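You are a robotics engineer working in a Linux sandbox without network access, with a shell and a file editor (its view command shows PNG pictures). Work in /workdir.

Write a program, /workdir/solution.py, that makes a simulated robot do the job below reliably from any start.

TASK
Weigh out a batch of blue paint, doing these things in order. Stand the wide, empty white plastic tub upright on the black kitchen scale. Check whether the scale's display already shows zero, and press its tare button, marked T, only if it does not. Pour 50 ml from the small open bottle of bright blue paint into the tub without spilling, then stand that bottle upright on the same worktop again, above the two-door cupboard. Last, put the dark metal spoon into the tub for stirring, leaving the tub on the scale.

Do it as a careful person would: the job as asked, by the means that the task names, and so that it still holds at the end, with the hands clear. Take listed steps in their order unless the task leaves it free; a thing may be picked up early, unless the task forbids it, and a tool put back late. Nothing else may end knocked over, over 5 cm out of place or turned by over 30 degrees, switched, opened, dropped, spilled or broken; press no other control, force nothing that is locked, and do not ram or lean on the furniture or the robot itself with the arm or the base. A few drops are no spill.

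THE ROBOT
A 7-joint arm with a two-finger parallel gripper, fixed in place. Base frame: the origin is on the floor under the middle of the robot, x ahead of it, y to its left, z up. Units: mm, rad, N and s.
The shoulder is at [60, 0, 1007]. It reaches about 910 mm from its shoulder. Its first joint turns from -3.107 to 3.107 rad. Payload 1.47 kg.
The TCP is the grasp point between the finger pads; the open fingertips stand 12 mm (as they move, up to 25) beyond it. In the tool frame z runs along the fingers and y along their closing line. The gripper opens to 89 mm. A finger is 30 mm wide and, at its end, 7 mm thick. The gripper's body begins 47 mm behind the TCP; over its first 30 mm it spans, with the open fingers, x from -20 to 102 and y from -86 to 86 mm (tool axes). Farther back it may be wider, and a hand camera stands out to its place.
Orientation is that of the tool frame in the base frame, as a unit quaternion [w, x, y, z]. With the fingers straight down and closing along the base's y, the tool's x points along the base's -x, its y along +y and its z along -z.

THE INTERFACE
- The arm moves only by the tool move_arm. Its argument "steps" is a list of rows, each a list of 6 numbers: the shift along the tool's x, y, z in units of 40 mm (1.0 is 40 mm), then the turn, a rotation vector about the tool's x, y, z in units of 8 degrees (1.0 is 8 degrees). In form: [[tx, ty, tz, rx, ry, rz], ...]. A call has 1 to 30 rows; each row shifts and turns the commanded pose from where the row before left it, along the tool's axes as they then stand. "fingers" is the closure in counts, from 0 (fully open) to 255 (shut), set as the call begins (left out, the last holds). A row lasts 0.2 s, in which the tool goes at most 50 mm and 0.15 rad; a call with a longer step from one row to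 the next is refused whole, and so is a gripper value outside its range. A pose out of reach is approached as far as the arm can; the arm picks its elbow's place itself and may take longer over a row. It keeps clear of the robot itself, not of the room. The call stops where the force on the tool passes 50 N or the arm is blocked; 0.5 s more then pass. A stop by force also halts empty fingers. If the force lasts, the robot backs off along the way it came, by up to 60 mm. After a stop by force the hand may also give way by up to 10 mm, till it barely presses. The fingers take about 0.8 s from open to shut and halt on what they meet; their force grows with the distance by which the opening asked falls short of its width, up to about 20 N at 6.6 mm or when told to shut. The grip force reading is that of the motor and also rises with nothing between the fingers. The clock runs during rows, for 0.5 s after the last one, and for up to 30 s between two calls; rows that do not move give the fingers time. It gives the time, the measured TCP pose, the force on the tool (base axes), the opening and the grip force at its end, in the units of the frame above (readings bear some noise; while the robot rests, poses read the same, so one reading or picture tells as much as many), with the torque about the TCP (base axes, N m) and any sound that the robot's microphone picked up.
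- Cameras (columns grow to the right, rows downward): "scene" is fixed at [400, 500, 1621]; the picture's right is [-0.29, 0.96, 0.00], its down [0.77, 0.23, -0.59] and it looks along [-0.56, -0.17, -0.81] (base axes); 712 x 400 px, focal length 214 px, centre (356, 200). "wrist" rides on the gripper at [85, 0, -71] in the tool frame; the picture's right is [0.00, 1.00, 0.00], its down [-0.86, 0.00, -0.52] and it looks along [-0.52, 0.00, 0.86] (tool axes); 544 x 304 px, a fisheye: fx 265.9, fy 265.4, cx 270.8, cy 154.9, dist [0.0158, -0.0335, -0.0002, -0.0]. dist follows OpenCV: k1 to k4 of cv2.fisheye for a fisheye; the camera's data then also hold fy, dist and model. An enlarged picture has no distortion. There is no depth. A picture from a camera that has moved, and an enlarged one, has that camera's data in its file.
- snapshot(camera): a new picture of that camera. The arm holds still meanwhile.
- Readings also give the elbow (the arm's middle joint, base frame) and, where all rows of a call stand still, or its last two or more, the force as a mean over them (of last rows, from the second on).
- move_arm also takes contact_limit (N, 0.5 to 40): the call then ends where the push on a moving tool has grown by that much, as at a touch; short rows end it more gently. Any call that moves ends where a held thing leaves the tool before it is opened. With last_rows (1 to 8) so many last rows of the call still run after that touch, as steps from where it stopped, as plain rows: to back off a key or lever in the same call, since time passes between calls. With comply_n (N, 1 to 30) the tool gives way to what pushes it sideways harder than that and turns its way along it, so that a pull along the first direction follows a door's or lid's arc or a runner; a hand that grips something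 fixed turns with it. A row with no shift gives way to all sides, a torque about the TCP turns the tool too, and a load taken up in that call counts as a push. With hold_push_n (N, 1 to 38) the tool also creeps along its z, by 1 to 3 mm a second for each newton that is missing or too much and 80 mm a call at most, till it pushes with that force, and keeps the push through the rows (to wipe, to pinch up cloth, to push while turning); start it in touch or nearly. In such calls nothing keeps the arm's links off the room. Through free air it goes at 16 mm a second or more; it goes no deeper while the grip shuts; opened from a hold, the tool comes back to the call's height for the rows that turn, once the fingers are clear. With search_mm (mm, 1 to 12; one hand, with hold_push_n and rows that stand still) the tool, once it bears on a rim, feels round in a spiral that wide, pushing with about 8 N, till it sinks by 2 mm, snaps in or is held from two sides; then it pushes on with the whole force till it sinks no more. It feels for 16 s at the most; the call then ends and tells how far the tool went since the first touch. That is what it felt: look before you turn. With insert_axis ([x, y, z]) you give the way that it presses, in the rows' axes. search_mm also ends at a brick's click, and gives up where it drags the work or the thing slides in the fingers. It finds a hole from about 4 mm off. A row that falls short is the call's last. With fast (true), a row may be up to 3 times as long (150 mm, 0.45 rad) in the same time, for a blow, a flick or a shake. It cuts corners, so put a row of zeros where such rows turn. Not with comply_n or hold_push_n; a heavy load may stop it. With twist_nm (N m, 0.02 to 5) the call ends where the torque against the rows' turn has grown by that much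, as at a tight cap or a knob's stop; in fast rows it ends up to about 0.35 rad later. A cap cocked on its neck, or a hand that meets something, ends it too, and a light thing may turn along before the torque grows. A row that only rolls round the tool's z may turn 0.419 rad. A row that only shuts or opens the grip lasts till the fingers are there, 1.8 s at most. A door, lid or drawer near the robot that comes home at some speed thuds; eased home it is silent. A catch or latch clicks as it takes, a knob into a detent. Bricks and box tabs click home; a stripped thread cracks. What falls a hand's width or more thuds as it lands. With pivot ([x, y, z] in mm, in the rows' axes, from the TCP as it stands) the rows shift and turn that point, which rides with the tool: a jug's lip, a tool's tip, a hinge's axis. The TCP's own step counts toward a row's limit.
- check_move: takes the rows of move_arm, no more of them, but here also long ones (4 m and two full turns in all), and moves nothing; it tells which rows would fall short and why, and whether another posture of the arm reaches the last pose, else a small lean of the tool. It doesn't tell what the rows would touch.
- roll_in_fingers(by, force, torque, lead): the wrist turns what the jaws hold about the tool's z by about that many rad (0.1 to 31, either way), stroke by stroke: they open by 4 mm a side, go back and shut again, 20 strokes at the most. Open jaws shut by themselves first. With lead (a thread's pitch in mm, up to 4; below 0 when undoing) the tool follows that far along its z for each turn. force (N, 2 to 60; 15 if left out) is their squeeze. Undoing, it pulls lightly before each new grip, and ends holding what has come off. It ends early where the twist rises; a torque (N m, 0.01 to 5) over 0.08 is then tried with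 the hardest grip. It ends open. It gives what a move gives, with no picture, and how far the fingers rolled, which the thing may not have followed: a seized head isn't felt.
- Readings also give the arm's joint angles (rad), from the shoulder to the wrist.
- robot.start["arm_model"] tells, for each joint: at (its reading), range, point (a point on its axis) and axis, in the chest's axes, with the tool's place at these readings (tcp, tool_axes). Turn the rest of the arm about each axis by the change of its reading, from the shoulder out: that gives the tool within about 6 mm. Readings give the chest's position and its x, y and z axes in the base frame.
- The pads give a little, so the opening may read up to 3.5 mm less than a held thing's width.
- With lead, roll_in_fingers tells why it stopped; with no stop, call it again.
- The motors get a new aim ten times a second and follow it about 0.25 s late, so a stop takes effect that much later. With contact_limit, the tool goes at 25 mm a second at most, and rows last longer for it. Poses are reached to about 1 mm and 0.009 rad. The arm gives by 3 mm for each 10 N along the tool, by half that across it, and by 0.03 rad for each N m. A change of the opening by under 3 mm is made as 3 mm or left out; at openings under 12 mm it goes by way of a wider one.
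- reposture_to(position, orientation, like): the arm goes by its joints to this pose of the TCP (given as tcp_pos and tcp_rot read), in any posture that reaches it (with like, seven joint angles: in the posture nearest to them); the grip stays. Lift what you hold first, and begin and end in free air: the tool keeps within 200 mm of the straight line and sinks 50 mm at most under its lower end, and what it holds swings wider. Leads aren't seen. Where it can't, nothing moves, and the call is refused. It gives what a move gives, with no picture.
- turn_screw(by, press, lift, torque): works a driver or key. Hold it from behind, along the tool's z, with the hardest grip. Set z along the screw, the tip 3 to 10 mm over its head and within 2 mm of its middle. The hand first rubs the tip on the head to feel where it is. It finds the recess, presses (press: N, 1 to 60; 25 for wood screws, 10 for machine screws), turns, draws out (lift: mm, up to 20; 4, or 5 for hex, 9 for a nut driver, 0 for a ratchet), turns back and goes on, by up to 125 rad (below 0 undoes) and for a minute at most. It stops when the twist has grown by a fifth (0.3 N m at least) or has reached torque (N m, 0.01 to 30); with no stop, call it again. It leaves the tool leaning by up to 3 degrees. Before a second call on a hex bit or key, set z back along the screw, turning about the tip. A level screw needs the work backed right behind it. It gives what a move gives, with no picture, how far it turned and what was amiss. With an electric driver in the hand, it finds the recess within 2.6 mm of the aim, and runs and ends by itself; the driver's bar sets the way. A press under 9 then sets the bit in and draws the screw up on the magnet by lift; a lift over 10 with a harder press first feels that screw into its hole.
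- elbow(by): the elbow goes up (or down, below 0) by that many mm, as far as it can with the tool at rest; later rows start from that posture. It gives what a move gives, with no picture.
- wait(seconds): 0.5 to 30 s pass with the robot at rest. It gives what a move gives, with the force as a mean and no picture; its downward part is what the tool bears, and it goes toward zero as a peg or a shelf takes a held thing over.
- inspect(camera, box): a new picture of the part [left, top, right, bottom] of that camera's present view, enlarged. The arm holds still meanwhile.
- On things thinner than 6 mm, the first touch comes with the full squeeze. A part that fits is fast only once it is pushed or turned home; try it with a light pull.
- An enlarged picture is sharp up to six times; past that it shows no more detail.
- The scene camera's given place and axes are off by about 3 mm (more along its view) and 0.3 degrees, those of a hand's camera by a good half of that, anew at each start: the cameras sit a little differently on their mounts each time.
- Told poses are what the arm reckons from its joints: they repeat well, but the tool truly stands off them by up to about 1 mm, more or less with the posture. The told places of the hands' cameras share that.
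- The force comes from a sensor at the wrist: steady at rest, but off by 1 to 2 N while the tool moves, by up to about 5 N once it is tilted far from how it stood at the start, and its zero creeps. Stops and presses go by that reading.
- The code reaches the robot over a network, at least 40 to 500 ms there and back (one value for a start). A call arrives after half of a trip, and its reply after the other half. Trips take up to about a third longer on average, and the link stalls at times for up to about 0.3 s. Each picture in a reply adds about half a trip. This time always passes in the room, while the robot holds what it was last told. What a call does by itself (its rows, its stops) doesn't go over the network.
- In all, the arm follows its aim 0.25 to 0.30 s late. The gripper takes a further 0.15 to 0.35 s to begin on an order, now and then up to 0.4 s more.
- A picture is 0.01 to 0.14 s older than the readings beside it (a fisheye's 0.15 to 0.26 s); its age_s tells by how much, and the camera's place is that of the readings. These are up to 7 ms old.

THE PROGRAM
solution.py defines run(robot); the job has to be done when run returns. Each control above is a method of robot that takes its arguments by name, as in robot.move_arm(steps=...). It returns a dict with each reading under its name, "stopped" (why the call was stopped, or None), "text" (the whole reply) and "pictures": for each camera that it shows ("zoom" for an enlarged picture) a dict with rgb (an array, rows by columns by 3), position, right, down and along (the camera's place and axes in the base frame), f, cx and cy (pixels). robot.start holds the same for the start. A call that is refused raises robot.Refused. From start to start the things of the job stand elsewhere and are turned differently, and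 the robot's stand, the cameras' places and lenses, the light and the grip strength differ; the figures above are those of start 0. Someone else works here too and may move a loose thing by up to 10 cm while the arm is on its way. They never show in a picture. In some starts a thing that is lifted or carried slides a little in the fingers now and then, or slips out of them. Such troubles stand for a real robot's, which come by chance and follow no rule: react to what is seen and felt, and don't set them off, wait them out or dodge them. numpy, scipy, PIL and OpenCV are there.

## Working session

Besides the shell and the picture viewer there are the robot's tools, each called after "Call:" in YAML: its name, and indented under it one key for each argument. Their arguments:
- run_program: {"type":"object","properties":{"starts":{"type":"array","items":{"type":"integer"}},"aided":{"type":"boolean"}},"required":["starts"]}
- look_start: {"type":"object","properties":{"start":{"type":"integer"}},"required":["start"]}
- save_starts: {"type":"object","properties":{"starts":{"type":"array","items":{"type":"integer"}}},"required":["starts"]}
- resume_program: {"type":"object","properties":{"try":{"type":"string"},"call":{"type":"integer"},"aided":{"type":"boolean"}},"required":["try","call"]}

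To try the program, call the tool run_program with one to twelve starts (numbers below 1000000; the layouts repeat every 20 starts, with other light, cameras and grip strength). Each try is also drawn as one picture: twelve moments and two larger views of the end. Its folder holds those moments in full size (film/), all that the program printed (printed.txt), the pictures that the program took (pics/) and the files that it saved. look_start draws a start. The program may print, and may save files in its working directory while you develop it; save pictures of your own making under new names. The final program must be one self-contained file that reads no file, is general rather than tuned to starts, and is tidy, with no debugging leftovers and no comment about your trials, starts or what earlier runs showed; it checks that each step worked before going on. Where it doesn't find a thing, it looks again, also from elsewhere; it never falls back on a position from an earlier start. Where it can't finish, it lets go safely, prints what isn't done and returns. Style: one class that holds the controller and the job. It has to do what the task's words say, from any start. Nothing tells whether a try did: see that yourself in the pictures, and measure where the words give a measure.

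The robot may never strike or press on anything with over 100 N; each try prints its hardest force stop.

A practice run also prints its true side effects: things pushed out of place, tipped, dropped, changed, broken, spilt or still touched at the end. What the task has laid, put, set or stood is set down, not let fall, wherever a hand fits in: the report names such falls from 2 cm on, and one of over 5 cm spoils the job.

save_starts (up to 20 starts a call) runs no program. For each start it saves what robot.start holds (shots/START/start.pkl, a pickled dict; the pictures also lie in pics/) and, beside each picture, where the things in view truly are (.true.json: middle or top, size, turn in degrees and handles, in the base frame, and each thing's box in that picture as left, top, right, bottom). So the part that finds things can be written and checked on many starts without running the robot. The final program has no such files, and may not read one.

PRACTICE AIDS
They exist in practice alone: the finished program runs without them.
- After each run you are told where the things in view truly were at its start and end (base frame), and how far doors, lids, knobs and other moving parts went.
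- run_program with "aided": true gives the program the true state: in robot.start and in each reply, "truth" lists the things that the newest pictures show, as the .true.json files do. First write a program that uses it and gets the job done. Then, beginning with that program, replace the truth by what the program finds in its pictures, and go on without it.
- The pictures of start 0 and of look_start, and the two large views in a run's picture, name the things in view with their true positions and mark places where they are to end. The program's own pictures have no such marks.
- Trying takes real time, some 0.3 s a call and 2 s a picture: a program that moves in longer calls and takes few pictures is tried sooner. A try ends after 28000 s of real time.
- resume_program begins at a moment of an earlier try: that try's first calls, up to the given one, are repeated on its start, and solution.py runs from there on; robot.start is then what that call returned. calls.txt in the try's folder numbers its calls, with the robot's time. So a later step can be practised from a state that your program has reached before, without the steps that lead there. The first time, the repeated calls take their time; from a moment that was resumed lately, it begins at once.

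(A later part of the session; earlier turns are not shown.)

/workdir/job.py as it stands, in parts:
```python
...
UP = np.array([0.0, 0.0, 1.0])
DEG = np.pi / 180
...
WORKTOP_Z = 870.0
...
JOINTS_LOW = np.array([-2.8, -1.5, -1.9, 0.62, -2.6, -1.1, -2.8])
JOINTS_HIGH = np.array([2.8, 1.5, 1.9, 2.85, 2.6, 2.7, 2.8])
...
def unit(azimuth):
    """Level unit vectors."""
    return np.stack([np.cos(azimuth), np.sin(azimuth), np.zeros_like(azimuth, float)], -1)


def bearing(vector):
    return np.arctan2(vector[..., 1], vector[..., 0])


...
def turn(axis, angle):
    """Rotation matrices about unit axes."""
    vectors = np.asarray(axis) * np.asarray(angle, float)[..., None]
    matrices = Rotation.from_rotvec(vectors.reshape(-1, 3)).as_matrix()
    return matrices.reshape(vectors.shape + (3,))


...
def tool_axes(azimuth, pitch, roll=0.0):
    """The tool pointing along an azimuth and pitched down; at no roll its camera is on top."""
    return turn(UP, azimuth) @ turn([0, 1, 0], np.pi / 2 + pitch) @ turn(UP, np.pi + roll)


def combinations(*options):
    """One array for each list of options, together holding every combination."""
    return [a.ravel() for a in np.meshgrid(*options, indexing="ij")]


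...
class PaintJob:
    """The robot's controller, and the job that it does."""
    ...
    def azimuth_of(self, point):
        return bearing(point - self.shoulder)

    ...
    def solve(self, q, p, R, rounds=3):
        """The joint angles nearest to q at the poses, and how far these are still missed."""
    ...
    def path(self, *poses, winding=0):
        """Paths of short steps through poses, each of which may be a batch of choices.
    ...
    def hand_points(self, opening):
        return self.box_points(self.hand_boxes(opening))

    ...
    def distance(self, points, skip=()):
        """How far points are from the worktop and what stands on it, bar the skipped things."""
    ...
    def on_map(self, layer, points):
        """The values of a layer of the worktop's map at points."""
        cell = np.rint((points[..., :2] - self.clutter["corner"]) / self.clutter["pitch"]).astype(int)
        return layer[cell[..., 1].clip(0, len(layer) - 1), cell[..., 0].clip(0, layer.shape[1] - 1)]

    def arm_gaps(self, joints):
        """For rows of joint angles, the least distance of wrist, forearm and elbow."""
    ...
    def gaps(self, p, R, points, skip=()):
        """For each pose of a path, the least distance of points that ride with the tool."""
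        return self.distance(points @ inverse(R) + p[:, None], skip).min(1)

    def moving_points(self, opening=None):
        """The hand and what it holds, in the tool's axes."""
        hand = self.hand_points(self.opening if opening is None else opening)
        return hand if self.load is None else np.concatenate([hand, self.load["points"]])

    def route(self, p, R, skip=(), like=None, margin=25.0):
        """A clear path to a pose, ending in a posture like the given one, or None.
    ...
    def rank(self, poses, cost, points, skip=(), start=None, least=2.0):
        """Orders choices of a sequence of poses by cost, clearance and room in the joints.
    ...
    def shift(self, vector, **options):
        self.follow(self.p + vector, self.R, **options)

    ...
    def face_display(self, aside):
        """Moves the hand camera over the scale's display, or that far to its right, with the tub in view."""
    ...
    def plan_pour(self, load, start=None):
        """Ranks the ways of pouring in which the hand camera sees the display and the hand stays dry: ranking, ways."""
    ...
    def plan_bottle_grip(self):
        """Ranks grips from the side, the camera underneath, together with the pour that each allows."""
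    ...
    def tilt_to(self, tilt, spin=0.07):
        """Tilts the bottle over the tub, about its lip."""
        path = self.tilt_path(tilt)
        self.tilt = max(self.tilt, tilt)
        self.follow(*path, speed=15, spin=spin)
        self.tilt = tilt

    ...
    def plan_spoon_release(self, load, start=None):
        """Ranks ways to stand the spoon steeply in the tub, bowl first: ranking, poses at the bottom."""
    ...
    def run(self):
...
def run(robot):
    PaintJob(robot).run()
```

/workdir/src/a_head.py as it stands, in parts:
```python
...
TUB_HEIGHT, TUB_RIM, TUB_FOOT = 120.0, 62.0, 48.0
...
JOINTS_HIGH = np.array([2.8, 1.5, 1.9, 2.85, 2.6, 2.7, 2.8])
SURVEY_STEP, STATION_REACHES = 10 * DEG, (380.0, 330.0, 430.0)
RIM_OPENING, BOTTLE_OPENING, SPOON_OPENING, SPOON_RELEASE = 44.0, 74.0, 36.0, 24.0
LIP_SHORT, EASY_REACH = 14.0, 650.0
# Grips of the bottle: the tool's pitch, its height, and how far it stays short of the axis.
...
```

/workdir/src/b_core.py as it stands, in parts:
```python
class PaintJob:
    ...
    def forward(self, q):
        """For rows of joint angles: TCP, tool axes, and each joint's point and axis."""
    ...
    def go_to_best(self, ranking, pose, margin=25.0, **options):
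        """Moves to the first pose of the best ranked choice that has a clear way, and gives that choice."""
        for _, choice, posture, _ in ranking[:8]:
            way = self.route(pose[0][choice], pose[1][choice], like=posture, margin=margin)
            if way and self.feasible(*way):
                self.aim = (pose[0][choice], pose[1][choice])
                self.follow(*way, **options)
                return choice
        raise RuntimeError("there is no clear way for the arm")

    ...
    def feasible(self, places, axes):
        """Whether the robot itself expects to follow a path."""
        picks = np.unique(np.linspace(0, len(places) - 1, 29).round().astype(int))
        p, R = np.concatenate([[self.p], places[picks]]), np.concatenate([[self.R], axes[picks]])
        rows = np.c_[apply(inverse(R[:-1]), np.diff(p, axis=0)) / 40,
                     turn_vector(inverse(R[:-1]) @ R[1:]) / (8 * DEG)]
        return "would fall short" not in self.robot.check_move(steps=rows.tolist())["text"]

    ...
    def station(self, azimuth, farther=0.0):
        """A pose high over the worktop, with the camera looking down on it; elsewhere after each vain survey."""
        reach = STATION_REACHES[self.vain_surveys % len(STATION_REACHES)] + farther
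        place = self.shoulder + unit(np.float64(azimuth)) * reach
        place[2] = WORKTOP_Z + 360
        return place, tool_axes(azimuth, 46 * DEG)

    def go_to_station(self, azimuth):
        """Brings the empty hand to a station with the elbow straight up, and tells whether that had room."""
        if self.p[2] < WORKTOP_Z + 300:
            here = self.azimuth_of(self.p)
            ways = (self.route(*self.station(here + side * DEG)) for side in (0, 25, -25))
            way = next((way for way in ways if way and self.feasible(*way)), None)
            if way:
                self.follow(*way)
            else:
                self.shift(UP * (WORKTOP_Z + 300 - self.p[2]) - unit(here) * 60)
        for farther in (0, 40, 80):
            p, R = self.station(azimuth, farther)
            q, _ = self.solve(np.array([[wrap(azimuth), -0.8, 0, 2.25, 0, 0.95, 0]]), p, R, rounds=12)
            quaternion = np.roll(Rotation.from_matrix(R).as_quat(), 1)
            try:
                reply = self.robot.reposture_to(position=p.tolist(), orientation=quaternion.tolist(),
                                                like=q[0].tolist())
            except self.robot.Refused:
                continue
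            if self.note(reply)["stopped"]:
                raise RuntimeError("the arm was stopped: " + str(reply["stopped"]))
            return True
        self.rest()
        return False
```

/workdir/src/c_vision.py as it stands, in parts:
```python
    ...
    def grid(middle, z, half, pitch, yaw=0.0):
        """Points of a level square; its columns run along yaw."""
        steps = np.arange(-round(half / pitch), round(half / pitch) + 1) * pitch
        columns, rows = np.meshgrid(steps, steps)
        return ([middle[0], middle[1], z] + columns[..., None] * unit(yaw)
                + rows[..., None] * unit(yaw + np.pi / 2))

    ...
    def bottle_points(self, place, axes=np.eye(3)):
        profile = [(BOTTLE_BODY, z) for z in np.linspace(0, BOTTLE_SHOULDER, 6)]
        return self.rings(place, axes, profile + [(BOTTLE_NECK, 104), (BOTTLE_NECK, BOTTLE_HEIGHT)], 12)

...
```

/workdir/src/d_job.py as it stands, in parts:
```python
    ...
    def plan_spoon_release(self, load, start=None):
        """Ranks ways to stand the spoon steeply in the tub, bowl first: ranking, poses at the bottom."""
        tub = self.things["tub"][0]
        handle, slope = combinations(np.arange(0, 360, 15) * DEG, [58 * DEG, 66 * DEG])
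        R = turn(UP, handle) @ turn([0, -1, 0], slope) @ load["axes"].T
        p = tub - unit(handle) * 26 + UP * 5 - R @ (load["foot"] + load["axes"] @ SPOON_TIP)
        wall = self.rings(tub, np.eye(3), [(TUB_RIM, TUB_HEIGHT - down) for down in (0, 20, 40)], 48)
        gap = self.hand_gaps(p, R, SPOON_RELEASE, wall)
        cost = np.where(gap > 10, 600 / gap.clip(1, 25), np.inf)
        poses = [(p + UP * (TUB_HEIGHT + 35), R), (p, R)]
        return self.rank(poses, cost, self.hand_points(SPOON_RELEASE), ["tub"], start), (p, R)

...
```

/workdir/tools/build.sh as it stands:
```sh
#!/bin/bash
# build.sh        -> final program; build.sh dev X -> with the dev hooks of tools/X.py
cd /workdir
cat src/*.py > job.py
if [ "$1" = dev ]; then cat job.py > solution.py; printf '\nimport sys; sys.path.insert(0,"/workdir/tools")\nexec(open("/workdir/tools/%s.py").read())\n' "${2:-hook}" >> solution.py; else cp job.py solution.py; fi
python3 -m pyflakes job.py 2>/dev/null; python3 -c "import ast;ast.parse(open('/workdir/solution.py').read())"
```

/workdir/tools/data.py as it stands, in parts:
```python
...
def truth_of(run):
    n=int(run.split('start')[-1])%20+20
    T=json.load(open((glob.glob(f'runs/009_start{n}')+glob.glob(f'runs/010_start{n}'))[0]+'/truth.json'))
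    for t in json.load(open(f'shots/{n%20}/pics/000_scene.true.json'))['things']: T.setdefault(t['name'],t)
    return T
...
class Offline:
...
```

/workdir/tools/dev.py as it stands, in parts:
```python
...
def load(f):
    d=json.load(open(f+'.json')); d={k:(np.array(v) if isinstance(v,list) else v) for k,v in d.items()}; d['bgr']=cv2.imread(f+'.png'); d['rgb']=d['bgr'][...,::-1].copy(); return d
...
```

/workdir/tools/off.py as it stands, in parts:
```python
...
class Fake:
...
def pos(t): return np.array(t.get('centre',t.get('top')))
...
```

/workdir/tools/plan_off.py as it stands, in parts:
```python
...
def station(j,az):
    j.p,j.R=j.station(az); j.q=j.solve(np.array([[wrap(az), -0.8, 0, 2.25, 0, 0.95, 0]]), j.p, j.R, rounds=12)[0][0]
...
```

```bash
cd /workdir && cat > tools/rand_off.py <<'E'
"""whole job, kinematically, on random layouts: ./py tools/rand_off.py first last"""
from plan_off import *
import data, traceback, io, contextlib
def layout(seed):
    rng=np.random.default_rng(seed); n=rng.choice([n for n in range(20,40) if n!=28]); T=data.truth_of(f'x_start{n}')
    j=PaintJob(Fake(n)); j.robot=data.Offline(); w=T['paint cupboard worktop']; c=pos(w); yaw=w['yaw']*DEG; Rm=turn(UP,yaw)
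    W=lambda x,y,z=0: c+Rm@[x,y,z]; r=lambda p:np.linalg.norm((p-j.shoulder)[:2])
    while True:
        sx,sy=rng.uniform(-370,-35),(-20 if rng.random()<.9 else rng.uniform(-110,-20))
        if 470<r(W(sx,sy))<715: break
    j.things['scale']=(W(sx,sy,18),yaw)
    pts=j.grid(c,870,800,2.); loc=(pts-c)@Rm
    disc=lambda x,y,rad:np.hypot(loc[...,0]-x,loc[...,1]-y)<rad
    tall=disc(sx+270,sy+131,38)|disc(sx+390,sy+192,48); low=disc(279,42,27)
    inset=np.minimum(np.minimum(446-loc[...,0],280-np.abs(loc[...,1])),1e3)-8
    tall|=(inset<-120)&(np.linalg.norm((pts-j.shoulder)[...,:2],axis=2)>560)
    j.clutter=dict(corner=pts[0,0,:2],pitch=2.,inset=inset,gaps=[(h,2*(ndimage.distance_transform_edt(~m)-ndimage.distance_transform_edt(m))-5) for h,m in((220,tall),(45,low))])
    D=lambda p:j.distance(p+UP*5,skip=['worktop']).min()
    while True:
        p=W(sx+rng.uniform(40,320),rng.uniform(-235,20))
        if D(p)>78 and 360<r(p)<620: j.things['tub']=(p,0.); break
    while True:
        p=W(rng.uniform(sx+100,390),rng.uniform(-258,110))
        if D(p)>52 and 300<r(p)<690 and np.linalg.norm(p-j.things['tub'][0])>120: j.things['bottle']=(p,0.); break
    while True:
        p=W(rng.uniform(sx+100,390),rng.uniform(-265,40)); y=rng.uniform(-np.pi,np.pi); sp=p+np.linspace(-77,77,9)[:,None]*unit(y)
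        if D(sp)>35 and 360<r(p)<680 and j.on_map(inset,sp[[2,6]]).min()>0: j.things['spoon']=(p,y); break
    j.desc=' '.join('%s%s'%(k[:2],((v[0]-c)@Rm)[:2].round().astype(int)) for k,v in j.things.items())+' n%d'%n
    return j
def kin(j):
    j.log=[]; j.world=dict(j.things); j.grams=35; j.gap=(99,'')
    def follow(P,A,**k):
        P=np.reshape(P,(-1,3)); A=np.reshape(A,(-1,3,3))
        if len(P)<3: P,A=(x[0] for x in j.path((j.p,j.R),*zip(P,A)))
        q=j.q[None]; worst=0
        for p,R in zip(P,A):
            q,m=j.solve(q,p[None],R[None]); worst=max(worst,m[0],99*(max((JOINTS_LOW-q).max(),(q-JOINTS_HIGH).max())>0.15))
        if worst>4: j.log.append('!ROOM '+sys._getframe(1).f_code.co_name+'/'+sys._getframe(2).f_code.co_name)
        j.q=q[0]; j.p,j.R=P[-1].copy(),A[-1]
    def touch(v,f,speed=2): j.follow(j.p+v*(.55 if abs(v[2])<30 else .85),j.R); return True
    def set_down(p,back):
        j.follow(p,j.R); load,j.load=j.load,None; n=load['name']
        j.world[n]=j.things[n]=(j.p+j.R@load['foot'],bearing(j.R@load['axes'][:,0]) if n=='spoon' else 0.); j.opening=load['opening']; j.shift(-j.R[:,2]*back)
        if n=='spoon': j.log.append('laid')
    def take(name,*a,_f=j.take):
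        j.set_fingers=lambda o:setattr(j,'opening',{'tub':6.5,'bottle':48,'spoon':8}[name]); _f(name,*a); j.set_fingers=fingers
        if name=='bottle': j.log.append('pitch%.0f'%(np.arcsin(-j.R[2,2])/DEG))
    def fingers(o): j.opening=o
    def go_to_station(a):
        if j.p[2]<WORKTOP_Z+300:
            here=j.azimuth_of(j.p)
            if not any(j.route(*j.station(here+s*DEG)) for s in (0,25,-25)):
                j.log.append('noroute-station'); j.shift(UP*(WORKTOP_Z+300-j.p[2])-unit(here)*60)
        station(j,a); return True
    def survey(w):
        j.go_to_station(j.azimuth_of(j.things['scale'][0])-20*DEG)
        for n in w: j.things[n]=j.world[n]
    def weigh(): j.face_display(0); return j.grams
    def press(_f=j.press_tare): _f(); j.grams=0
    def pour(): j.tilt_to(86*DEG); j.tilt_to(0.); j.grams=j.paint=55
    def stand(_f=j.stand_spoon_in_tub): _f(); j.grams+=30
    def attempt(a):
        try: a(); return True
        except RuntimeError as e: j.log.append('TROUBLE(%s)'%'/'.join([f.name for f in traceback.extract_tb(e.__traceback__)][2:][-3:-1])); return False
    j.follow,j.touch,j.set_down,j.take,j.set_fingers,j.go_to_station,j.survey,j.weigh,j.press_tare,j.pour,j.stand_spoon_in_tub,j.attempt=follow,touch,set_down,take,fingers,go_to_station,survey,weigh,press,pour,stand,attempt
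    j.feasible=lambda *a:True; j.look=lambda:None; j.find=lambda *a:True; j.rest=lambda s=0:None; j.steady_reading=lambda:0
def one(seed):
    j=layout(seed); kin(j); t=time.time(); o=io.StringIO()
    with contextlib.redirect_stdout(o): j.run()
    print(seed,'ok  ' if o.getvalue().startswith('Done') else 'FAIL',j.desc,*j.log[:9],'%.0fs'%(time.time()-t),flush=True); return j
if __name__=='__main__':
    for seed in (range(int(sys.argv[1]),int(sys.argv[2])) if sys.argv[1].isdigit() else map(int,sys.argv[2:])): one(seed)
E
export OMP_NUM_THREADS=1 OPENBLAS_NUM_THREADS=1; (timeout 560 ./py tools/rand_off.py 0 30 > /tmp/r0.txt 2>&1 & timeout 560 ./py tools/rand_off.py 30 60 > /tmp/r1.txt 2>&1; wait); cat /tmp/r0.txt /tmp/r1.txt
```

```text
0 ok   sc[-280  -20] tu[ 16 -80] bo[236 -58] sp[353 -16] n37 pitch35 laid 10s
1 ok   sc[-52 -20] tu[ 254 -155] bo[138  18] sp[ 144 -117] n29 pitch35 9s
2 ok   sc[-270  -20] tu[ -26 -187] bo[198 -51] sp[ 264 -168] n36 pitch35 8s
3 ok   sc[-291  -20] tu[ -88 -211] bo[ 61 -82] sp[-98 -41] n36 pitch35 8s
4 ok   sc[-199 -103] tu[  11 -139] bo[ 293 -194] sp[327 -99] n34 pitch35 noroute-station 8s
5 ok   sc[-99 -20] tu[220 -69] bo[ 92 -98] sp[ 339 -196] n33 pitch35 9s
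6 ok   sc[-255  -20] tu[-38 -63] bo[ -88 -239] sp[ 187 -228] n29 pitch35 noroute-station 8s
7 ok   sc[-69 -20] tu[ 215 -234] bo[191 -72] sp[ 88 -78] n38 pitch35 9s
8 ok   sc[-39 -20] tu[ 135 -173] bo[125  41] sp[260 -68] n34 pitch35 TROUBLE(stand/stand_spoon_in_tub) laid noroute-station 13s
9 ok   sc[-274  -20] tu[-16 -52] bo[ 344 -248] sp[  73 -117] n29 pitch35 7s
10 ok   sc[-300  -20] tu[ -25 -126] bo[ 351 -205] sp[-67  -5] n35 pitch35 8s
11 ok   sc[-203  -20] tu[  97 -217] bo[ 204 -122] sp[-35 -25] n22 pitch35 7s
12 ok   sc[-53 -20] tu[ 227 -234] bo[ 136 -105] sp[372  16] n32 pitch35 TROUBLE(stand/stand_spoon_in_tub) laid 13s
13 ok   sc[-83 -20] tu[222 -78] bo[ 384 -153] sp[109 -28] n38 pitch35 8s
14 ok   sc[-249  -20] tu[ 32 -71] bo[147  23] sp[ 237 -123] n22 pitch35 7s
15 ok   sc[-97 -20] tu[180 -93] bo[ 367 -251] sp[ 355 -122] n38 pitch35 9s
16 ok   sc[-226  -20] tu[  53 -224] bo[ 288 -190] sp[ 233 -218] n31 pitch35 7s
17 ok   sc[-316  -20] tu[-105  -47] bo[ 150 -227] sp[389 -11] n35 pitch35 7s
18 ok   sc[-130  -20] tu[ 68 -71] bo[212 -83] sp[ 357 -225] n37 pitch35 8s
19 ok   sc[-60 -20] tu[181 -36] bo[ 361 -240] sp[ 312 -100] n32 pitch35 9s
20 ok   sc[-216  -20] tu[ -29 -131] bo[111 -22] sp[ 121 -174] n37 pitch35 9s
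21 ok   sc[-167  -20] tu[ 148 -127] bo[-16  95] sp[ 387 -201] n25 pitch46 noroute-station 8s
22 ok   sc[-303  -20] tu[ -80 -118] bo[ 293 -239] sp[126 -80] n35 pitch35 7s
23 ok   sc[-155  -20] tu[ 124 -184] bo[42  6] sp[ 236 -100] n20 pitch46 8s
24 ok   sc[-234  -20] tu[-52 -91] bo[164  64] sp[ 239 -140] n27 pitch35 noroute-station 8s
25 ok   sc[-370  -20] tu[-227 -234] bo[ 249 -213] sp[-121  -31] n30 pitch35 7s
26 ok   sc[-291  -20] tu[-52 -28] bo[127 -25] sp[ 103 -161] n37 pitch35 9s
27 ok   sc[-265  -20] tu[  39 -132] bo[ 338 -147] sp[ 273 -127] n20 pitch35 6s
28 ok   sc[-74 -20] tu[233 -99] bo[ 151 -193] sp[  58 -162] n33 pitch35 8s
29 ok   sc[-200  -20] tu[ 81 -74] bo[-9 52] sp[ 362 -167] n38 pitch35 8s
30 ok   sc[-226  -20] tu[-20 -35] bo[ 322 -138] sp[  43 -185] n22 pitch35 8s
31 ok   sc[-212  -20] tu[104 -55] bo[ -60 -153] sp[ 338 -107] n31 pitch35 7s
32 ok   sc[-178  -20] tu[ 50 -23] bo[ 137 -141] sp[ 358 -182] n37 pitch35 9s
33 ok   sc[-180  -87] tu[  25 -143] bo[276 -58] sp[ 279 -206] n37 pitch35 8s
34 ok   sc[-78 -20] tu[ 144 -112] bo[353 -66] sp[ 302 -210] n21 pitch35 8s
35 ok   sc[-216  -25] tu[-149 -235] bo[ 295 -198] sp[ 175 -234] n21 pitch35 8s
36 ok   sc[-237  -20] tu[-53 -98] bo[ 324 -167] sp[ 158 -181] n27 pitch35 9s
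37 ok   sc[-148  -20] tu[  88 -154] bo[-1 54] sp[ 258 -190] n23 pitch35 8s
38 ok   sc[-286  -20] tu[-107 -123] bo[  93 -208] sp[114 -75] n24 pitch35 8s
39 ok   sc[-189  -20] tu[ 37 -40] bo[ 227 -180] sp[344 -63] n39 pitch35 7s
40 ok   sc[-138 -105] tu[  35 -149] bo[ 235 -242] sp[ 194 -149] n31 pitch35 9s
41 ok   sc[-113  -20] tu[159 -18] bo[ 230 -133] sp[ 349 -195] n33 pitch35 8s
42 ok   sc[-223  -20] tu[  12 -211] bo[ 280 -211] sp[302 -72] n21 pitch35 8s
43 ok   sc[-355  -20] tu[-80 -85] bo[ 320 -155] sp[  90 -117] n30 pitch35 8s
44 ok   sc[-284  -20] tu[  28 -194] bo[ 308 -198] sp[348 -47] n33 pitch35 laid 8s
45 ok   sc[-193  -20] tu[  74 -105] bo[231 -27] sp[313 -44] n38 pitch35 7s
46 ok   sc[-344  -20] tu[ -87 -105] bo[72 35] sp[-202 -233] n30 pitch35 8s
47 ok   sc[-118  -20] tu[ 163 -104] bo[56 18] sp[329 -61] n21 pitch35 laid noroute-station 8s
48 ok   sc[-170  -20] tu[ 64 -69] bo[327 -41] sp[173 -30] n22 pitch35 8s
49 ok   sc[-171  -20] tu[ 43 -68] bo[388 -71] sp[ 293 -253] n20 pitch35 9s
50 ok   sc[-91 -20] tu[ 222 -175] bo[  57 -217] sp[384 -88] n35 pitch35 noroute-station 9s
51 ok   sc[-267  -20] tu[ -22 -127] bo[ 274 -201] sp[156 -41] n27 pitch35 7s
52 ok   sc[-178  -20] tu[ 134 -133] bo[ 326 -106] sp[53 39] n39 pitch35 noroute-station 7s
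53 ok   sc[-129  -20] tu[ 172 -208] bo[ 293 -151] sp[ 97 -82] n35 pitch35 laid 9s
54 ok   sc[-196  -20] tu[-29 -65] bo[-34  83] sp[ 357 -120] n25 pitch35 noroute-station 7s
55 ok   sc[-78 -20] tu[173 -55] bo[ 371 -233] sp[379 -85] n39 pitch35 6s
56 ok   sc[-364  -45] tu[-172 -175] bo[ 133 -126] sp[124   3] n26 pitch35 laid 8s
57 ok   sc[-213  -20] tu[  30 -161] bo[370 -56] sp[ 211 -243] n21 pitch35 9s
58 ok   sc[-75 -20] tu[224 -99] bo[348 -92] sp[ 100 -104] n30 pitch35 noroute-station 9s
59 ok   sc[-93 -20] tu[ 219 -209] bo[ 365 -101] sp[ 96 -76] n35 pitch35 8s
```

```bash
cd /workdir && cat > /tmp/u3.py <<'E'
from rand_off import *
for seed in (8,12):
    j=layout(seed); kin(j)
    def stand():
        ranking,(p,R)=j.plan_spoon_release(j.load); print(seed,j.log,'p',j.p.round(),'q',j.q.round(2),len(ranking))
        for c,i,q0,q1 in ranking[:8]:
            P=p[i]+UP*155
            print('  c%.0f'%c,P.round(),q0.round(1),q1.round(1),'like',j.route(P,R[i],like=q0) is not None,'any',j.route(P,R[i]) is not None,'m5',j.route(P,R[i],like=q0,margin=5) is not None)
        raise SystemExit
    j.stand_spoon_in_tub=stand
    try: j.run()
    except SystemExit: pass
E
./py /tmp/u3.py
```

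```text
8 ['pitch35'] p [ 602.  227. 1000.] q [-0.29  0.94  1.22  1.03 -0.53  1.76  1.25] 8
  c77 [ 439.  461. 1147.] [-0.2  0.6  1.4  1.3 -0.2  1.3  2.4] [-0.3  0.6  1.3  1.8 -0.3  0.9  2.3] like False any False m5 True
  c77 [ 440.  461. 1147.] [-0.   0.7  1.3  1.1 -0.3  1.5  2.1] [-0.2  0.7  1.3  1.6 -0.3  1.1  2.1] like False any False m5 True
  c87 [ 433.  473. 1142.] [ 0.1  0.7  1.2  1.  -0.4  1.6  2.2] [-0.1  0.7  1.2  1.5 -0.4  1.2  2.2] like False any False m5 True
  c87 [ 435.  474. 1142.] [ 0.1  0.6  1.2  1.1 -0.4  1.5  2.4] [-0.1  0.6  1.2  1.6 -0.4  1.1  2.4] like False any False m5 True
  c89 [ 438.  461. 1147.] [-0.3  0.4  1.4  1.5 -0.2  1.2  2.6] [-0.3  0.5  1.3  1.9 -0.3  0.8  2.6] like False any False m5 True
  c100 [ 440.  462. 1147.] [ 0.2  0.8  1.3  0.8 -0.4  1.8  1.9] [-0.1  0.8  1.3  1.4 -0.4  1.3  1.9] like False any False m5 True
  c110 [ 431.  471. 1142.] [ 0.3  0.8  1.2  0.8 -0.5  1.8  1.9] [-0.   0.8  1.3  1.4 -0.5  1.3  1.9] like False any False m5 True
  c117 [ 438.  474. 1142.] [ 0.   0.5  1.2  1.2 -0.3  1.4  2.7] [-0.1  0.6  1.2  1.7 -0.4  1.   2.7] like False any False m5 True
12 ['pitch35'] p [ 554. -373.  980.] q [-0.76  0.71  0.2   0.98 -0.11  1.6   0.16] 22
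  c94 [ 534.   39. 1139.] [-0.4  0.3  0.4  1.3  0.3  1.9  1.1] [-0.4  0.2  0.4  1.8  0.3  1.5  0.9] like False any False m5 True
  c94 [ 536.   40. 1139.] [-0.4  0.1  0.3  1.4  0.4  1.7  1.2] [-0.4  0.1  0.3  1.9  0.4  1.3  1.1] like False any False m5 True
  c94 [ 544.   38. 1139.] [-0.4 -0.2  0.3  1.9  0.5  1.2  2.1] [-0.4 -0.2  0.4  2.3  0.6  0.8  2. ] like False any False m5 True
  c94 [ 542.   25. 1139.] [-0.5 -0.1  0.7  1.8 -0.4  1.3 -1.8] [-0.5 -0.1  0.7  2.1 -0.5  1.  -1.6] like False any False m5 False
  c94 [ 540.   24. 1139.] [-0.4 -0.   0.7  1.6 -0.4  1.5 -1.5] [-0.4  0.   0.7  2.  -0.5  1.1 -1.4] like False any False m5 False
  c94 [ 538.   40. 1139.] [-0.5  0.   0.3  1.6  0.4  1.6  1.4] [-0.4  0.1  0.3  2.   0.5  1.2  1.3] like False any False m5 True
  c94 [ 534.   25. 1139.] [-0.2  0.3  0.6  1.2 -0.5  2.  -0.8] [-0.3  0.3  0.6  1.7 -0.5  1.6 -0.7] like False any False m5 False
  c94 [ 542.   39. 1139.] [-0.4 -0.2  0.3  1.8  0.5  1.3  1.9] [-0.4 -0.1  0.3  2.2  0.6  0.9  1.7] like False any False m5 True
```

```bash
cd /workdir && cat > /tmp/u3.py <<'E'
from rand_off import *
for seed in (8,12):
    j=layout(seed); kin(j)
    def stand():
        ranking,(p,R)=j.plan_spoon_release(j.load); pts=j.moving_points()
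        print('start gap',j.gaps(j.p[None],j.R[None],pts),[ (k,j.gaps(j.p[None],j.R[None],pts,[x for x in('worktop','tub','bottle','scale','clutter') if x!=k]).round()) for k in('worktop','tub','bottle','clutter')],j.arm_gaps(j.q[None]))
        for c,i,q0,q1 in ranking[:3]:
          for up in (155,170):
            P=p[i]+UP*up
            print('  c%.0f'%c,up,'end gap',j.gaps(P[None],R[[i]],pts).round(),[m for m in (8,12,15,18,21,25) if j.route(P,R[i],like=q0,margin=m) is not None])
        w=j.route(p[ranking[0][1]]+UP*155,R[ranking[0][1]],margin=5); print(j.gaps(*w,pts).round(), (w[0][:,2]-870).round())
        raise SystemExit
    j.stand_spoon_in_tub=stand
    try: j.run()
    except SystemExit: pass
E
./py /tmp/u3.py
```

```text
start gap [29.5] [('worktop', array([30.])), ('tub', array([183.])), ('bottle', array([117.])), ('clutter', array([54.]))] [106.42]
  c77 155 end gap [36.] [8, 12, 15, 18, 21]
  c77 170 end gap [51.] [8, 12, 15, 18, 21, 25]
  c77 155 end gap [36.] [8, 12, 15, 18, 21]
  c77 170 end gap [51.] [8, 12, 15, 18, 21, 25]
  c87 155 end gap [35.] [8, 12, 15, 18, 21]
  c87 170 end gap [50.] [8, 12, 15, 18, 21, 25]
[30. 30. 30. 34. 38. 42. 46. 50. 54. 58. 60. 57. 51. 46. 42. 40. 36. 33. 32. 30. 28. 29. 29. 30. 31. 34. 39. 35. 29. 25. 18. 12. 12. 16. 20. 24. 28. 32. 36. 36.] [130. 130. 130. 134. 138. 142. 146. 150. 154. 158. 162. 166. 170. 174. 179. 183. 187. 191. 195. 199. 203. 207. 211. 215. 219. 223. 228. 232. 236. 240. 244. 248. 252. 256. 260. 264. 268. 272. 277.
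 277.]
start gap [27.11] [('worktop', array([27.])), ('tub', array([200.])), ('bottle', array([159.])), ('clutter', array([43.]))] [73.19]
  c94 155 end gap [35.] [8]
  c94 170 end gap [50.] [8, 12]
  c94 155 end gap [35.] [8, 12, 15, 18]
  c94 170 end gap [50.] [8, 12, 15, 18, 21]
  c94 155 end gap [35.] [8, 12, 15, 18]
  c94 170 end gap [50.] [8, 12, 15, 18, 21, 25]
[27. 47. 58. 55. 49. 40. 36. 35. 37. 36. 34. 33. 33. 35. 29. 23. 18. 13. 11. 12. 13. 18. 22. 27. 35. 41. 49. 55. 51. 46. 39. 34. 30. 23. 18. 17. 19. 21. 24. 27. 30. 32. 35. 35.] [110. 130. 150. 153. 156. 159. 162. 165. 168. 171. 174. 177. 180. 183. 186. 189. 192. 195. 198. 201. 204. 207. 210. 213. 216. 219. 222. 225. 227. 230. 233. 236. 239. 242. 245. 248. 251. 254. 257.
 260. 263. 266. 269. 269.]
```

```bash
cd /workdir && python3 - <<'E'
def sub(f,a,b,n=1):
    s=open(f).read(); assert s.count(a)==n,(f,a,s.count(a)); open(f,'w').write(s.replace(a,b))
sub('src/b_core.py','''        for _, choice, posture, _ in ranking[:8]:
            way = self.route(pose[0][choice], pose[1][choice], like=posture, margin=margin)
''','''        for share, (_, choice, posture, _) in itertools.product((1.0, 0.6), ranking[:8]):
            way = self.route(pose[0][choice], pose[1][choice], like=posture, margin=share * margin)
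''')
sub('src/d_job.py','(TUB_HEIGHT + 35)','SPOON_HOVER',2)
sub('src/a_head.py','LIP_SHORT, EASY_REACH = 14.0, 650.0','LIP_SHORT, EASY_REACH, SPOON_HOVER = 14.0, 650.0, TUB_HEIGHT + 48')
sub('tools/rand_off.py','''            if not any(j.route(*j.station(here+s*DEG)) for s in (0,25,-25)):
                j.log.append('noroute-station'); j.shift(UP*(WORKTOP_Z+300-j.p[2])-unit(here)*60)
        station(j,a); return True
''','''            way=next((w for w in (j.route(*j.station(here+s*DEG)) for s in (0,25,-25)) if w),None)
            if way: j.follow(*way)
            else: j.log.append('nr-'+sys._getframe(1).f_code.co_name); j.shift(UP*(WORKTOP_Z+300-j.p[2])-unit(here)*60)
        q0=j.q; station(j,a); Q=q0+np.linspace(0,1,25)[:,None]*(j.q-q0); P,R=j.forward(Q)[:2]
        g=min(j.gaps(P,R,j.moving_points()).min(),j.arm_gaps(Q).min())
        if g<50: j.log.append('!swing%.0f/%.0f'%(g,P[:,2].min()-870))
        return True
''')
E
tools/build.sh; export OMP_NUM_THREADS=1 OPENBLAS_NUM_THREADS=1; (timeout 570 ./py tools/rand_off.py 0 60 > /tmp/r0.txt 2>&1 & timeout 570 ./py tools/rand_off.py 60 120 > /tmp/r1.txt 2>&1; wait); cat /tmp/r0.txt /tmp/r1.txt | wc -l;  cat /tmp/r0.txt /tmp/r1.txt | grep -v "pitch35 [0-9]*s$\|pitch35 laid [0-9]*s$"
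```

```text
120
0 ok   sc[-280  -20] tu[ 16 -80] bo[236 -58] sp[353 -16] n37 pitch35 laid nr-stand_spoon_in_tub 9s
4 ok   sc[-199 -103] tu[  11 -139] bo[ 293 -194] sp[327 -99] n34 pitch35 nr-stand_spoon_in_tub !swing25/188 9s
6 ok   sc[-255  -20] tu[-38 -63] bo[ -88 -239] sp[ 187 -228] n29 pitch35 nr-stand_spoon_in_tub 8s
8 ok   sc[-39 -20] tu[ 135 -173] bo[125  41] sp[260 -68] n34 pitch35 nr-stand_spoon_in_tub !swing43/202 8s
21 ok   sc[-167  -20] tu[ 148 -127] bo[-16  95] sp[ 387 -201] n25 pitch46 nr-stand_spoon_in_tub 8s
23 ok   sc[-155  -20] tu[ 124 -184] bo[42  6] sp[ 236 -100] n20 pitch46 9s
24 ok   sc[-234  -20] tu[-52 -91] bo[164  64] sp[ 239 -140] n27 pitch35 nr-stand_spoon_in_tub 8s
30 ok   sc[-226  -20] tu[-20 -35] bo[ 322 -138] sp[  43 -185] n22 pitch35 nr-stand_spoon_in_tub 7s
47 ok   sc[-118  -20] tu[ 163 -104] bo[56 18] sp[329 -61] n21 pitch35 laid nr-stand_spoon_in_tub 9s
50 ok   sc[-91 -20] tu[ 222 -175] bo[  57 -217] sp[384 -88] n35 pitch35 nr-stand_spoon_in_tub !swing33/195 9s
52 ok   sc[-178  -20] tu[ 134 -133] bo[ 326 -106] sp[53 39] n39 pitch35 nr-stand_spoon_in_tub !swing41/206 7s
54 ok   sc[-196  -20] tu[-29 -65] bo[-34  83] sp[ 357 -120] n25 pitch35 nr-stand_spoon_in_tub !swing40/195 7s
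58 ok   sc[-75 -20] tu[224 -99] bo[348 -92] sp[ 100 -104] n30 pitch35 nr-stand_spoon_in_tub 10s
67 ok   sc[-327  -20] tu[ -32 -178] bo[ 216 -133] sp[ 268 -233] n35 pitch35 nr-stand_spoon_in_tub 7s
91 ok   sc[-65 -20] tu[ 228 -163] bo[ 352 -111] sp[109 -22] n34 pitch35 nr-stand_spoon_in_tub 8s
97 ok   sc[-225  -20] tu[  89 -189] bo[ 259 -246] sp[382 -97] n22 pitch35 laid nr-stand_spoon_in_tub 8s
102 ok   sc[-174  -20] tu[-4 -8] bo[  39 -218] sp[ 87 -27] n29 pitch35 laid nr-stand_spoon_in_tub 9s
103 ok   sc[-295  -20] tu[-14 -16] bo[-134 -152] sp[ 367 -171] n31 pitch35 nr-stand_spoon_in_tub 8s
105 ok   sc[-38 -20] tu[ 144 -134] bo[130  67] sp[239 -78] n25 pitch35 nr-stand_spoon_in_tub 8s
106 ok   sc[-214  -98] tu[   4 -218] bo[ 377 -202] sp[ 237 -135] n31 pitch35 nr-stand_spoon_in_tub 8s
107 ok   sc[-210  -20] tu[  36 -110] bo[ 385 -196] sp[ 298 -195] n22 pitch35 laid nr-take_spoon !ROOM shift/go_to_station 8s
108 ok   sc[-158  -20] tu[ 132 -122] bo[ -3 110] sp[  26 -160] n20 pitch46 8s
115 ok   sc[-168  -20] tu[ 61 -75] bo[ 232 -175] sp[369  30] n32 pitch35 laid nr-stand_spoon_in_tub !swing33/186 9s
118 ok   sc[-56 -20] tu[ 244 -123] bo[ 347 -231] sp[388  -1] n27 pitch35 laid nr-stand_spoon_in_tub !swing46/192 10s
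119 ok   sc[-125  -20] tu[ 189 -201] bo[ 341 -185] sp[254 -78] n29 !ROOM press_tare/press pitch35 nr-stand_spoon_in_tub 8s
```

```bash
cd /workdir && python3 - <<'E'
def sub(f,a,b,n=1):
    s=open(f).read(); assert s.count(a)==n,(f,a,s.count(a)); open(f,'w').write(s.replace(a,b))
sub('src/b_core.py','''            ways = (self.route(*self.station(here + side * DEG)) for side in (0, 25, -25))
            way = next((way for way in ways if way and self.feasible(*way)), None)
''','''            poses = [self.station(here + side * DEG) for side in (0, 25, -25)]
            poses += [(self.station(here, farther)[0], self.R) for farther in (0, 80)]
            way = next((way for way in itertools.starmap(self.route, poses) if way and self.feasible(*way)), None)
''')
sub('tools/rand_off.py','''(j.route(*j.station(here+s*DEG)) for s in (0,25,-25))''','''(j.route(*P) for P in [j.station(here+s*DEG) for s in (0,25,-25)]+[(j.station(here,f)[0],j.R) for f in (0,80)])''')
sub('tools/rand_off.py','''j.log.append('!ROOM '+''','''j.log.append('!ROOM %.0f %s '%(worst,q.round(2))+''')
E
tools/build.sh; export OMP_NUM_THREADS=1 OPENBLAS_NUM_THREADS=1; (./py tools/rand_off.py - 0 4 6 8 21 24 30 47 50 52 54 > /tmp/r0.txt 2>&1 & ./py tools/rand_off.py - 58 67 91 97 102 103 105 106 107 115 118 119 > /tmp/r1.txt 2>&1; wait); cat /tmp/r0.txt /tmp/r1.txt
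```

```text
0 ok   sc[-280  -20] tu[ 16 -80] bo[236 -58] sp[353 -16] n37 pitch35 laid nr-stand_spoon_in_tub 10s
4 ok   sc[-199 -103] tu[  11 -139] bo[ 293 -194] sp[327 -99] n34 pitch35 nr-stand_spoon_in_tub !swing25/188 10s
6 ok   sc[-255  -20] tu[-38 -63] bo[ -88 -239] sp[ 187 -228] n29 pitch35 nr-stand_spoon_in_tub 9s
8 ok   sc[-39 -20] tu[ 135 -173] bo[125  41] sp[260 -68] n34 pitch35 nr-stand_spoon_in_tub !swing43/202 9s
21 ok   sc[-167  -20] tu[ 148 -127] bo[-16  95] sp[ 387 -201] n25 pitch46 nr-stand_spoon_in_tub 8s
24 ok   sc[-234  -20] tu[-52 -91] bo[164  64] sp[ 239 -140] n27 pitch35 8s
30 ok   sc[-226  -20] tu[-20 -35] bo[ 322 -138] sp[  43 -185] n22 pitch35 nr-stand_spoon_in_tub 8s
47 ok   sc[-118  -20] tu[ 163 -104] bo[56 18] sp[329 -61] n21 pitch35 laid nr-stand_spoon_in_tub 9s
50 ok   sc[-91 -20] tu[ 222 -175] bo[  57 -217] sp[384 -88] n35 pitch35 10s
52 ok   sc[-178  -20] tu[ 134 -133] bo[ 326 -106] sp[53 39] n39 pitch35 7s
54 ok   sc[-196  -20] tu[-29 -65] bo[-34  83] sp[ 357 -120] n25 pitch35 nr-stand_spoon_in_tub !swing40/195 8s
58 ok   sc[-75 -20] tu[224 -99] bo[348 -92] sp[ 100 -104] n30 pitch35 nr-stand_spoon_in_tub 10s
67 ok   sc[-327  -20] tu[ -32 -178] bo[ 216 -133] sp[ 268 -233] n35 pitch35 nr-stand_spoon_in_tub 8s
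91 ok   sc[-65 -20] tu[ 228 -163] bo[ 352 -111] sp[109 -22] n34 pitch35 nr-stand_spoon_in_tub 9s
97 ok   sc[-225  -20] tu[  89 -189] bo[ 259 -246] sp[382 -97] n22 pitch35 laid nr-stand_spoon_in_tub 9s
102 ok   sc[-174  -20] tu[-4 -8] bo[  39 -218] sp[ 87 -27] n29 pitch35 laid nr-stand_spoon_in_tub 9s
103 ok   sc[-295  -20] tu[-14 -16] bo[-134 -152] sp[ 367 -171] n31 pitch35 nr-stand_spoon_in_tub 8s
105 ok   sc[-38 -20] tu[ 144 -134] bo[130  67] sp[239 -78] n25 pitch35 8s
106 ok   sc[-214  -98] tu[   4 -218] bo[ 377 -202] sp[ 237 -135] n31 pitch35 nr-stand_spoon_in_tub 9s
107 ok   sc[-210  -20] tu[  36 -110] bo[ 385 -196] sp[ 298 -195] n22 pitch35 laid nr-take_spoon !ROOM 99 [[-1.28  0.42  2.3   1.74 -0.74  1.81  1.82]] shift/go_to_station 8s
115 ok   sc[-168  -20] tu[ 61 -75] bo[ 232 -175] sp[369  30] n32 pitch35 laid 9s
118 ok   sc[-56 -20] tu[ 244 -123] bo[ 347 -231] sp[388  -1] n27 pitch35 laid 11s
119 ok   sc[-125  -20] tu[ 189 -201] bo[ 341 -185] sp[254 -78] n29 !ROOM 5 [[ 2.24 -0.32 -1.1   2.11 -0.31  0.95 -1.56]] press_tare/press pitch35 nr-stand_spoon_in_tub 9s
```

```bash
cd /workdir && cat > /tmp/u4.py <<'E'
from rand_off import *
for seed in (0,4,8,54,58,67):
    j=layout(seed); kin(j); g=j.go_to_station
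    def gts(a):
        if sys._getframe(1).f_code.co_name=='stand_spoon_in_tub':
            here=j.azimuth_of(j.p); r=np.linalg.norm((j.p-j.shoulder)[:2])
            print(seed,'r%.0f h%.0f'%(r,j.p[2]-870),'q',j.q.round(1),'z',(j.R[:,2]@turn(UP,here)).round(2),'x',(j.R[:,0]@turn(UP,here)).round(2))
            for h in (300,330,360,400):
                print('   ',h,[int(j.route(j.p+UP*(870+h-j.p[2])-unit(here)*i,j.R) is not None) for i in (0,40,80,120,160)])
            raise SystemExit
        return g(a)
    j.go_to_station=gts
    try: j.run()
    except SystemExit: pass
E
./py /tmp/u4.py
```

```text
0 r601 h256 q [ 2.   0.7 -1.5  1.3  1.   1.7  2.1] z [ 0.23  0.16 -0.96] x [-0.78 -0.55 -0.28]
    300 [1, 1, 1, 0, 0]
    330 [1, 1, 1, 0, 0]
    360 [0, 1, 1, 0, 0]
    400 [0, 0, 1, 1, 0]
4 r556 h252 q [-0.1  0.5  1.4  1.5 -0.1  1.3  2.1] z [ 0.17  0.4  -0.9 ] x [-0.35 -0.83 -0.44]
    300 [1, 1, 0, 0, 0]
    330 [1, 1, 1, 0, 0]
    360 [1, 1, 1, 0, 0]
    400 [0, 1, 1, 0, 0]
8 r596 h252 q [-0.2  0.6  1.4  1.4 -0.2  1.3  2.3] z [ 0.26  0.36 -0.9 ] x [-0.52 -0.73 -0.44]
    300 [1, 1, 1, 0, 0]
    330 [1, 1, 1, 0, 0]
    360 [1, 1, 1, 0, 0]
    400 [0, 1, 1, 1, 0]
54 r591 h245 q [ 0.1  0.7  1.4  1.3 -0.3  1.4  2.2] z [ 0.17  0.41 -0.9 ] x [-0.34 -0.83 -0.44]
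    300 [1, 1, 1, 0, 0]
    330 [1, 1, 1, 0, 0]
    360 [0, 1, 1, 1, 0]
    400 [0, 0, 1, 1, 0]
58 r601 h252 q [ 0.2  0.5  1.3  1.3 -1.   1.6 -1.7] z [ 0.25 -0.36 -0.9 ] x [-0.52  0.73 -0.44]
    300 [1, 1, 1, 0, 0]
    330 [1, 1, 1, 0, 0]
    360 [1, 1, 1, 0, 0]
    400 [0, 1, 1, 1, 0]
67 r656 h252 q [ 0.7  0.7  1.3  1.2 -1.2  1.6  1.3] z [ 0.34 -0.36 -0.87] x [ 0.59 -0.63  0.5 ]
    300 [1, 1, 1, 1, 0]
    330 [1, 1, 1, 1, 0]
    360 [0, 1, 1, 1, 0]
    400 [0, 0, 1, 1, 0]
```

```bash
cd /workdir && python3 - <<'E'
def sub(f,a,b,n=1):
    s=open(f).read(); assert s.count(a)==n,(f,a,s.count(a)); open(f,'w').write(s.replace(a,b))
sub('src/b_core.py','''        if self.p[2] < WORKTOP_Z + 300:
            here = self.azimuth_of(self.p)
            poses = [self.station(here + side * DEG) for side in (0, 25, -25)]
            poses += [(self.station(here, farther)[0], self.R) for farther in (0, 80)]
            way = next((way for way in itertools.starmap(self.route, poses) if way and self.feasible(*way)), None)
            if way:
                self.follow(*way)
            else:
                self.shift(UP * (WORKTOP_Z + 300 - self.p[2]) - unit(here) * 60)
''','''        rise = WORKTOP_Z + STATION_HEIGHT - self.p[2]
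        if rise > 65:
            here = self.azimuth_of(self.p)
            poses = [self.station(here + side * DEG) for side in (0, 25, -25)]
            poses += [(self.p + UP * rise - unit(here) * inward, self.R) for inward in (120, 70)]
            way = next((way for way in itertools.starmap(self.route, poses) if way and self.feasible(*way)), None)
            if way:
                self.follow(*way)
            else:
                self.shift(UP * (rise - 60) - unit(here) * 60)
''')
sub('src/b_core.py','place[2] = WORKTOP_Z + 360','place[2] = WORKTOP_Z + STATION_HEIGHT')
sub('src/a_head.py','SURVEY_STEP, STATION_REACHES = 10 * DEG, (380.0, 330.0, 430.0)','SURVEY_STEP, STATION_HEIGHT, STATION_REACHES = 10 * DEG, 360.0, (380.0, 330.0, 430.0)')
sub('tools/rand_off.py','''[(j.station(here,f)[0],j.R) for f in (0,80)]''','''[(j.p+UP*(1230-j.p[2])-unit(here)*i,j.R) for i in (120,70)]''')
E
tools/build.sh; export OMP_NUM_THREADS=1 OPENBLAS_NUM_THREADS=1; (timeout 575 ./py tools/rand_off.py 120 180 > /tmp/r0.txt 2>&1 & timeout 575 ./py tools/rand_off.py 180 240 > /tmp/r1.txt 2>&1; wait); cat /tmp/r0.txt /tmp/r1.txt | wc -l;  cat /tmp/r0.txt /tmp/r1.txt | grep -v "pitch35 [0-9]*s$\|pitch35 laid [0-9]*s$"
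```

```text
120
168 ok   sc[-357  -20] tu[-91 -81] bo[18 52] sp[359  39] n27 pitch46 7s
181 ok   sc[-173  -20] tu[36 -9] bo[179  24] sp[ 139 -154] n34 pitch35 !ROOM 11 [[ 0.78  0.39 -0.34  1.82 -2.21  0.01 -0.77]] set_down/put_back 8s
190 FAIL sc[-342  -51] tu[-130 -205] bo[151  97] sp[ 170 -173] n25 TROUBLE(take_bottle/reach_for) TROUBLE(take_bottle/reach_for) TROUBLE(take_bottle/reach_for) TROUBLE(take_bottle/reach_for) TROUBLE(take_bottle/reach_for) TROUBLE(take_bottle/reach_for) TROUBLE(take_bottle/reach_for) TROUBLE(take_bottle/reach_for) 11s
```

```bash
cd /workdir && cat > /tmp/u5.py <<'E'
from rand_off import *
j=layout(190); kin(j); j.things['tub']=(j.things['scale'][0],0.); j.opening=74; place=j.things['bottle'][0]
station(j,j.azimuth_of(place)); print(np.linalg.norm((place-j.shoulder)[:2]))
heading, kind = combinations(np.arange(-110, 111, 10) * DEG, range(4))
pitch, height, short = np.array(job.BOTTLE_GRIPS)[kind].T; H=heading+j.azimuth_of(place)
R = tool_axes(H, pitch, np.pi); p = place + UP * height[:, None] - unit(H) * short[:, None]
lookout = (p - R[..., 2] * 90 + UP * 20, R)
g=np.min([j.gaps(a,R,j.hand_points(74),['bottle','worktop']) for a in (lookout[0],p-R[...,2]*45,p)],0)
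print(g.reshape(23,4).T.round().astype(int))
grips = j.rank([lookout, (p - R[..., 2] * 45, R), (p, R), (p + UP * 40, R)], 0*H, j.hand_points(74), ["bottle", "worktop"])
print([(kind[c],round(heading[c]/DEG)) for _,c,_,_ in grips])
rk,look,grip=j.plan_bottle_grip(); print([(kind[c],round(heading[c]/DEG)) for _,c,_,_ in rk])
for _,c,q,_ in rk[:8]: print(j.route(look[0][c],look[1][c],like=q) is not None, j.route(look[0][c],look[1][c],like=q,margin=15) is not None, q.round(1))
E
./py /tmp/u5.py
```

```text
675.3122536877762
[[-52 -49 -48 -48 -51 -51 -43 -33 -25 -17  -3   9  10  11  13  19  16  -7 -16 -15 -15   3  25]
 [-49 -47 -48 -48 -49 -49 -43 -33 -25 -17  -3   9  13  15  19  25  15  -3 -14 -13 -13   3  25]
 [-49 -50 -48 -43 -45 -40 -43 -33 -25 -20 -11   3  11  13  17  23  31  29  29  29  29  29  29]
 [-50 -49 -48 -30 -28 -29 -30 -31 -25 -21 -18  -9   5  11  15  21  29  34  35  37  35  33  26]]
[(np.int64(3), 60), (np.int64(2), 50), (np.int64(3), 50), (np.int64(2), 60), (np.int64(2), 70), (np.int64(3), 70), (np.int64(1), 40), (np.int64(2), 40), (np.int64(3), 40), (np.int64(1), 30), (np.int64(0), 40), (np.int64(2), 30), (np.int64(0), 50), (np.int64(1), 50), (np.int64(1), 20), (np.int64(0), 30), (np.int64(3), 30), (np.int64(0), 20), (np.int64(0), 10), (np.int64(1), 10), (np.int64(2), 20), (np.int64(3), 20)]
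[]
```

```bash
cd /workdir && cat >> /tmp/u5.py <<'E'
j.things.pop('bottle')
for _,c,q0,last in grips:
    load = {"foot": (place - p[c]) @ R[c], "axes": R[c].T @ turn(UP, H[c]), "points": (j.bottle_points(place) - p[c]) @ R[c]}
    pr=j.plan_pour(load, (p[c] + UP * 40, R[c], last))[0]
    print(kind[c],round(heading[c]/DEG),last.round(1),len(pr),pr and (round(pr[0][0]),pr[0][3].round(1)))
E
./py /tmp/u5.py | tail -22
```

```text
3 60 [0.3 0.6 0.3 1.2 0.2 1.2 2. ] 0 []
2 50 [0.2 0.5 0.3 1.5 0.4 0.9 1.9] 0 []
3 50 [0.2 0.6 0.4 1.3 0.1 1.1 2.2] 0 []
2 60 [0.2 0.5 0.3 1.4 0.4 1.1 1.8] 0 []
2 70 [0.2 0.6 0.3 1.2 0.4 1.2 1.6] 0 []
3 70 [0.3 0.7 0.3 1.1 0.2 1.3 1.8] 0 []
1 40 [0.2 0.4 0.3 1.8 0.8 0.6 1.7] 0 []
2 40 [0.2 0.4 0.3 1.6 0.4 0.8 2.1] 0 []
3 40 [0.2 0.5 0.4 1.4 0.1 1.  2.3] 0 []
1 30 [0.2 0.4 0.3 1.8 0.8 0.4 1.9] 0 []
0 40 [0.2 0.4 0.3 1.8 1.2 0.6 1.4] 0 []
2 30 [0.2 0.4 0.3 1.7 0.3 0.6 2.3] 0 []
0 50 [0.2 0.5 0.3 1.7 1.1 0.8 1.3] 0 []
1 50 [0.2 0.5 0.3 1.6 0.8 0.8 1.6] 0 []
1 20 [0.3 0.3 0.3 1.9 0.7 0.2 2.1] 0 []
0 30 [0.2 0.3 0.3 1.9 1.3 0.4 1.4] 0 []
3 30 [0.2 0.5 0.4 1.5 0.  0.9 2.6] 0 []
0 20 [0.3 0.3 0.4 1.9 1.4 0.2 1.4] 0 []
0 10 [ 0.1  0.4  0.6  1.8  1.6 -0.1  1.3] 0 []
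1 10 [0.3 0.3 0.3 2.  0.4 0.1 2.6] 0 []
2 20 [0.2 0.3 0.4 1.8 0.2 0.5 2.6] 0 []
3 20 [ 0.2  0.5  0.4  1.5 -0.   0.8  2.8] 0 []
```

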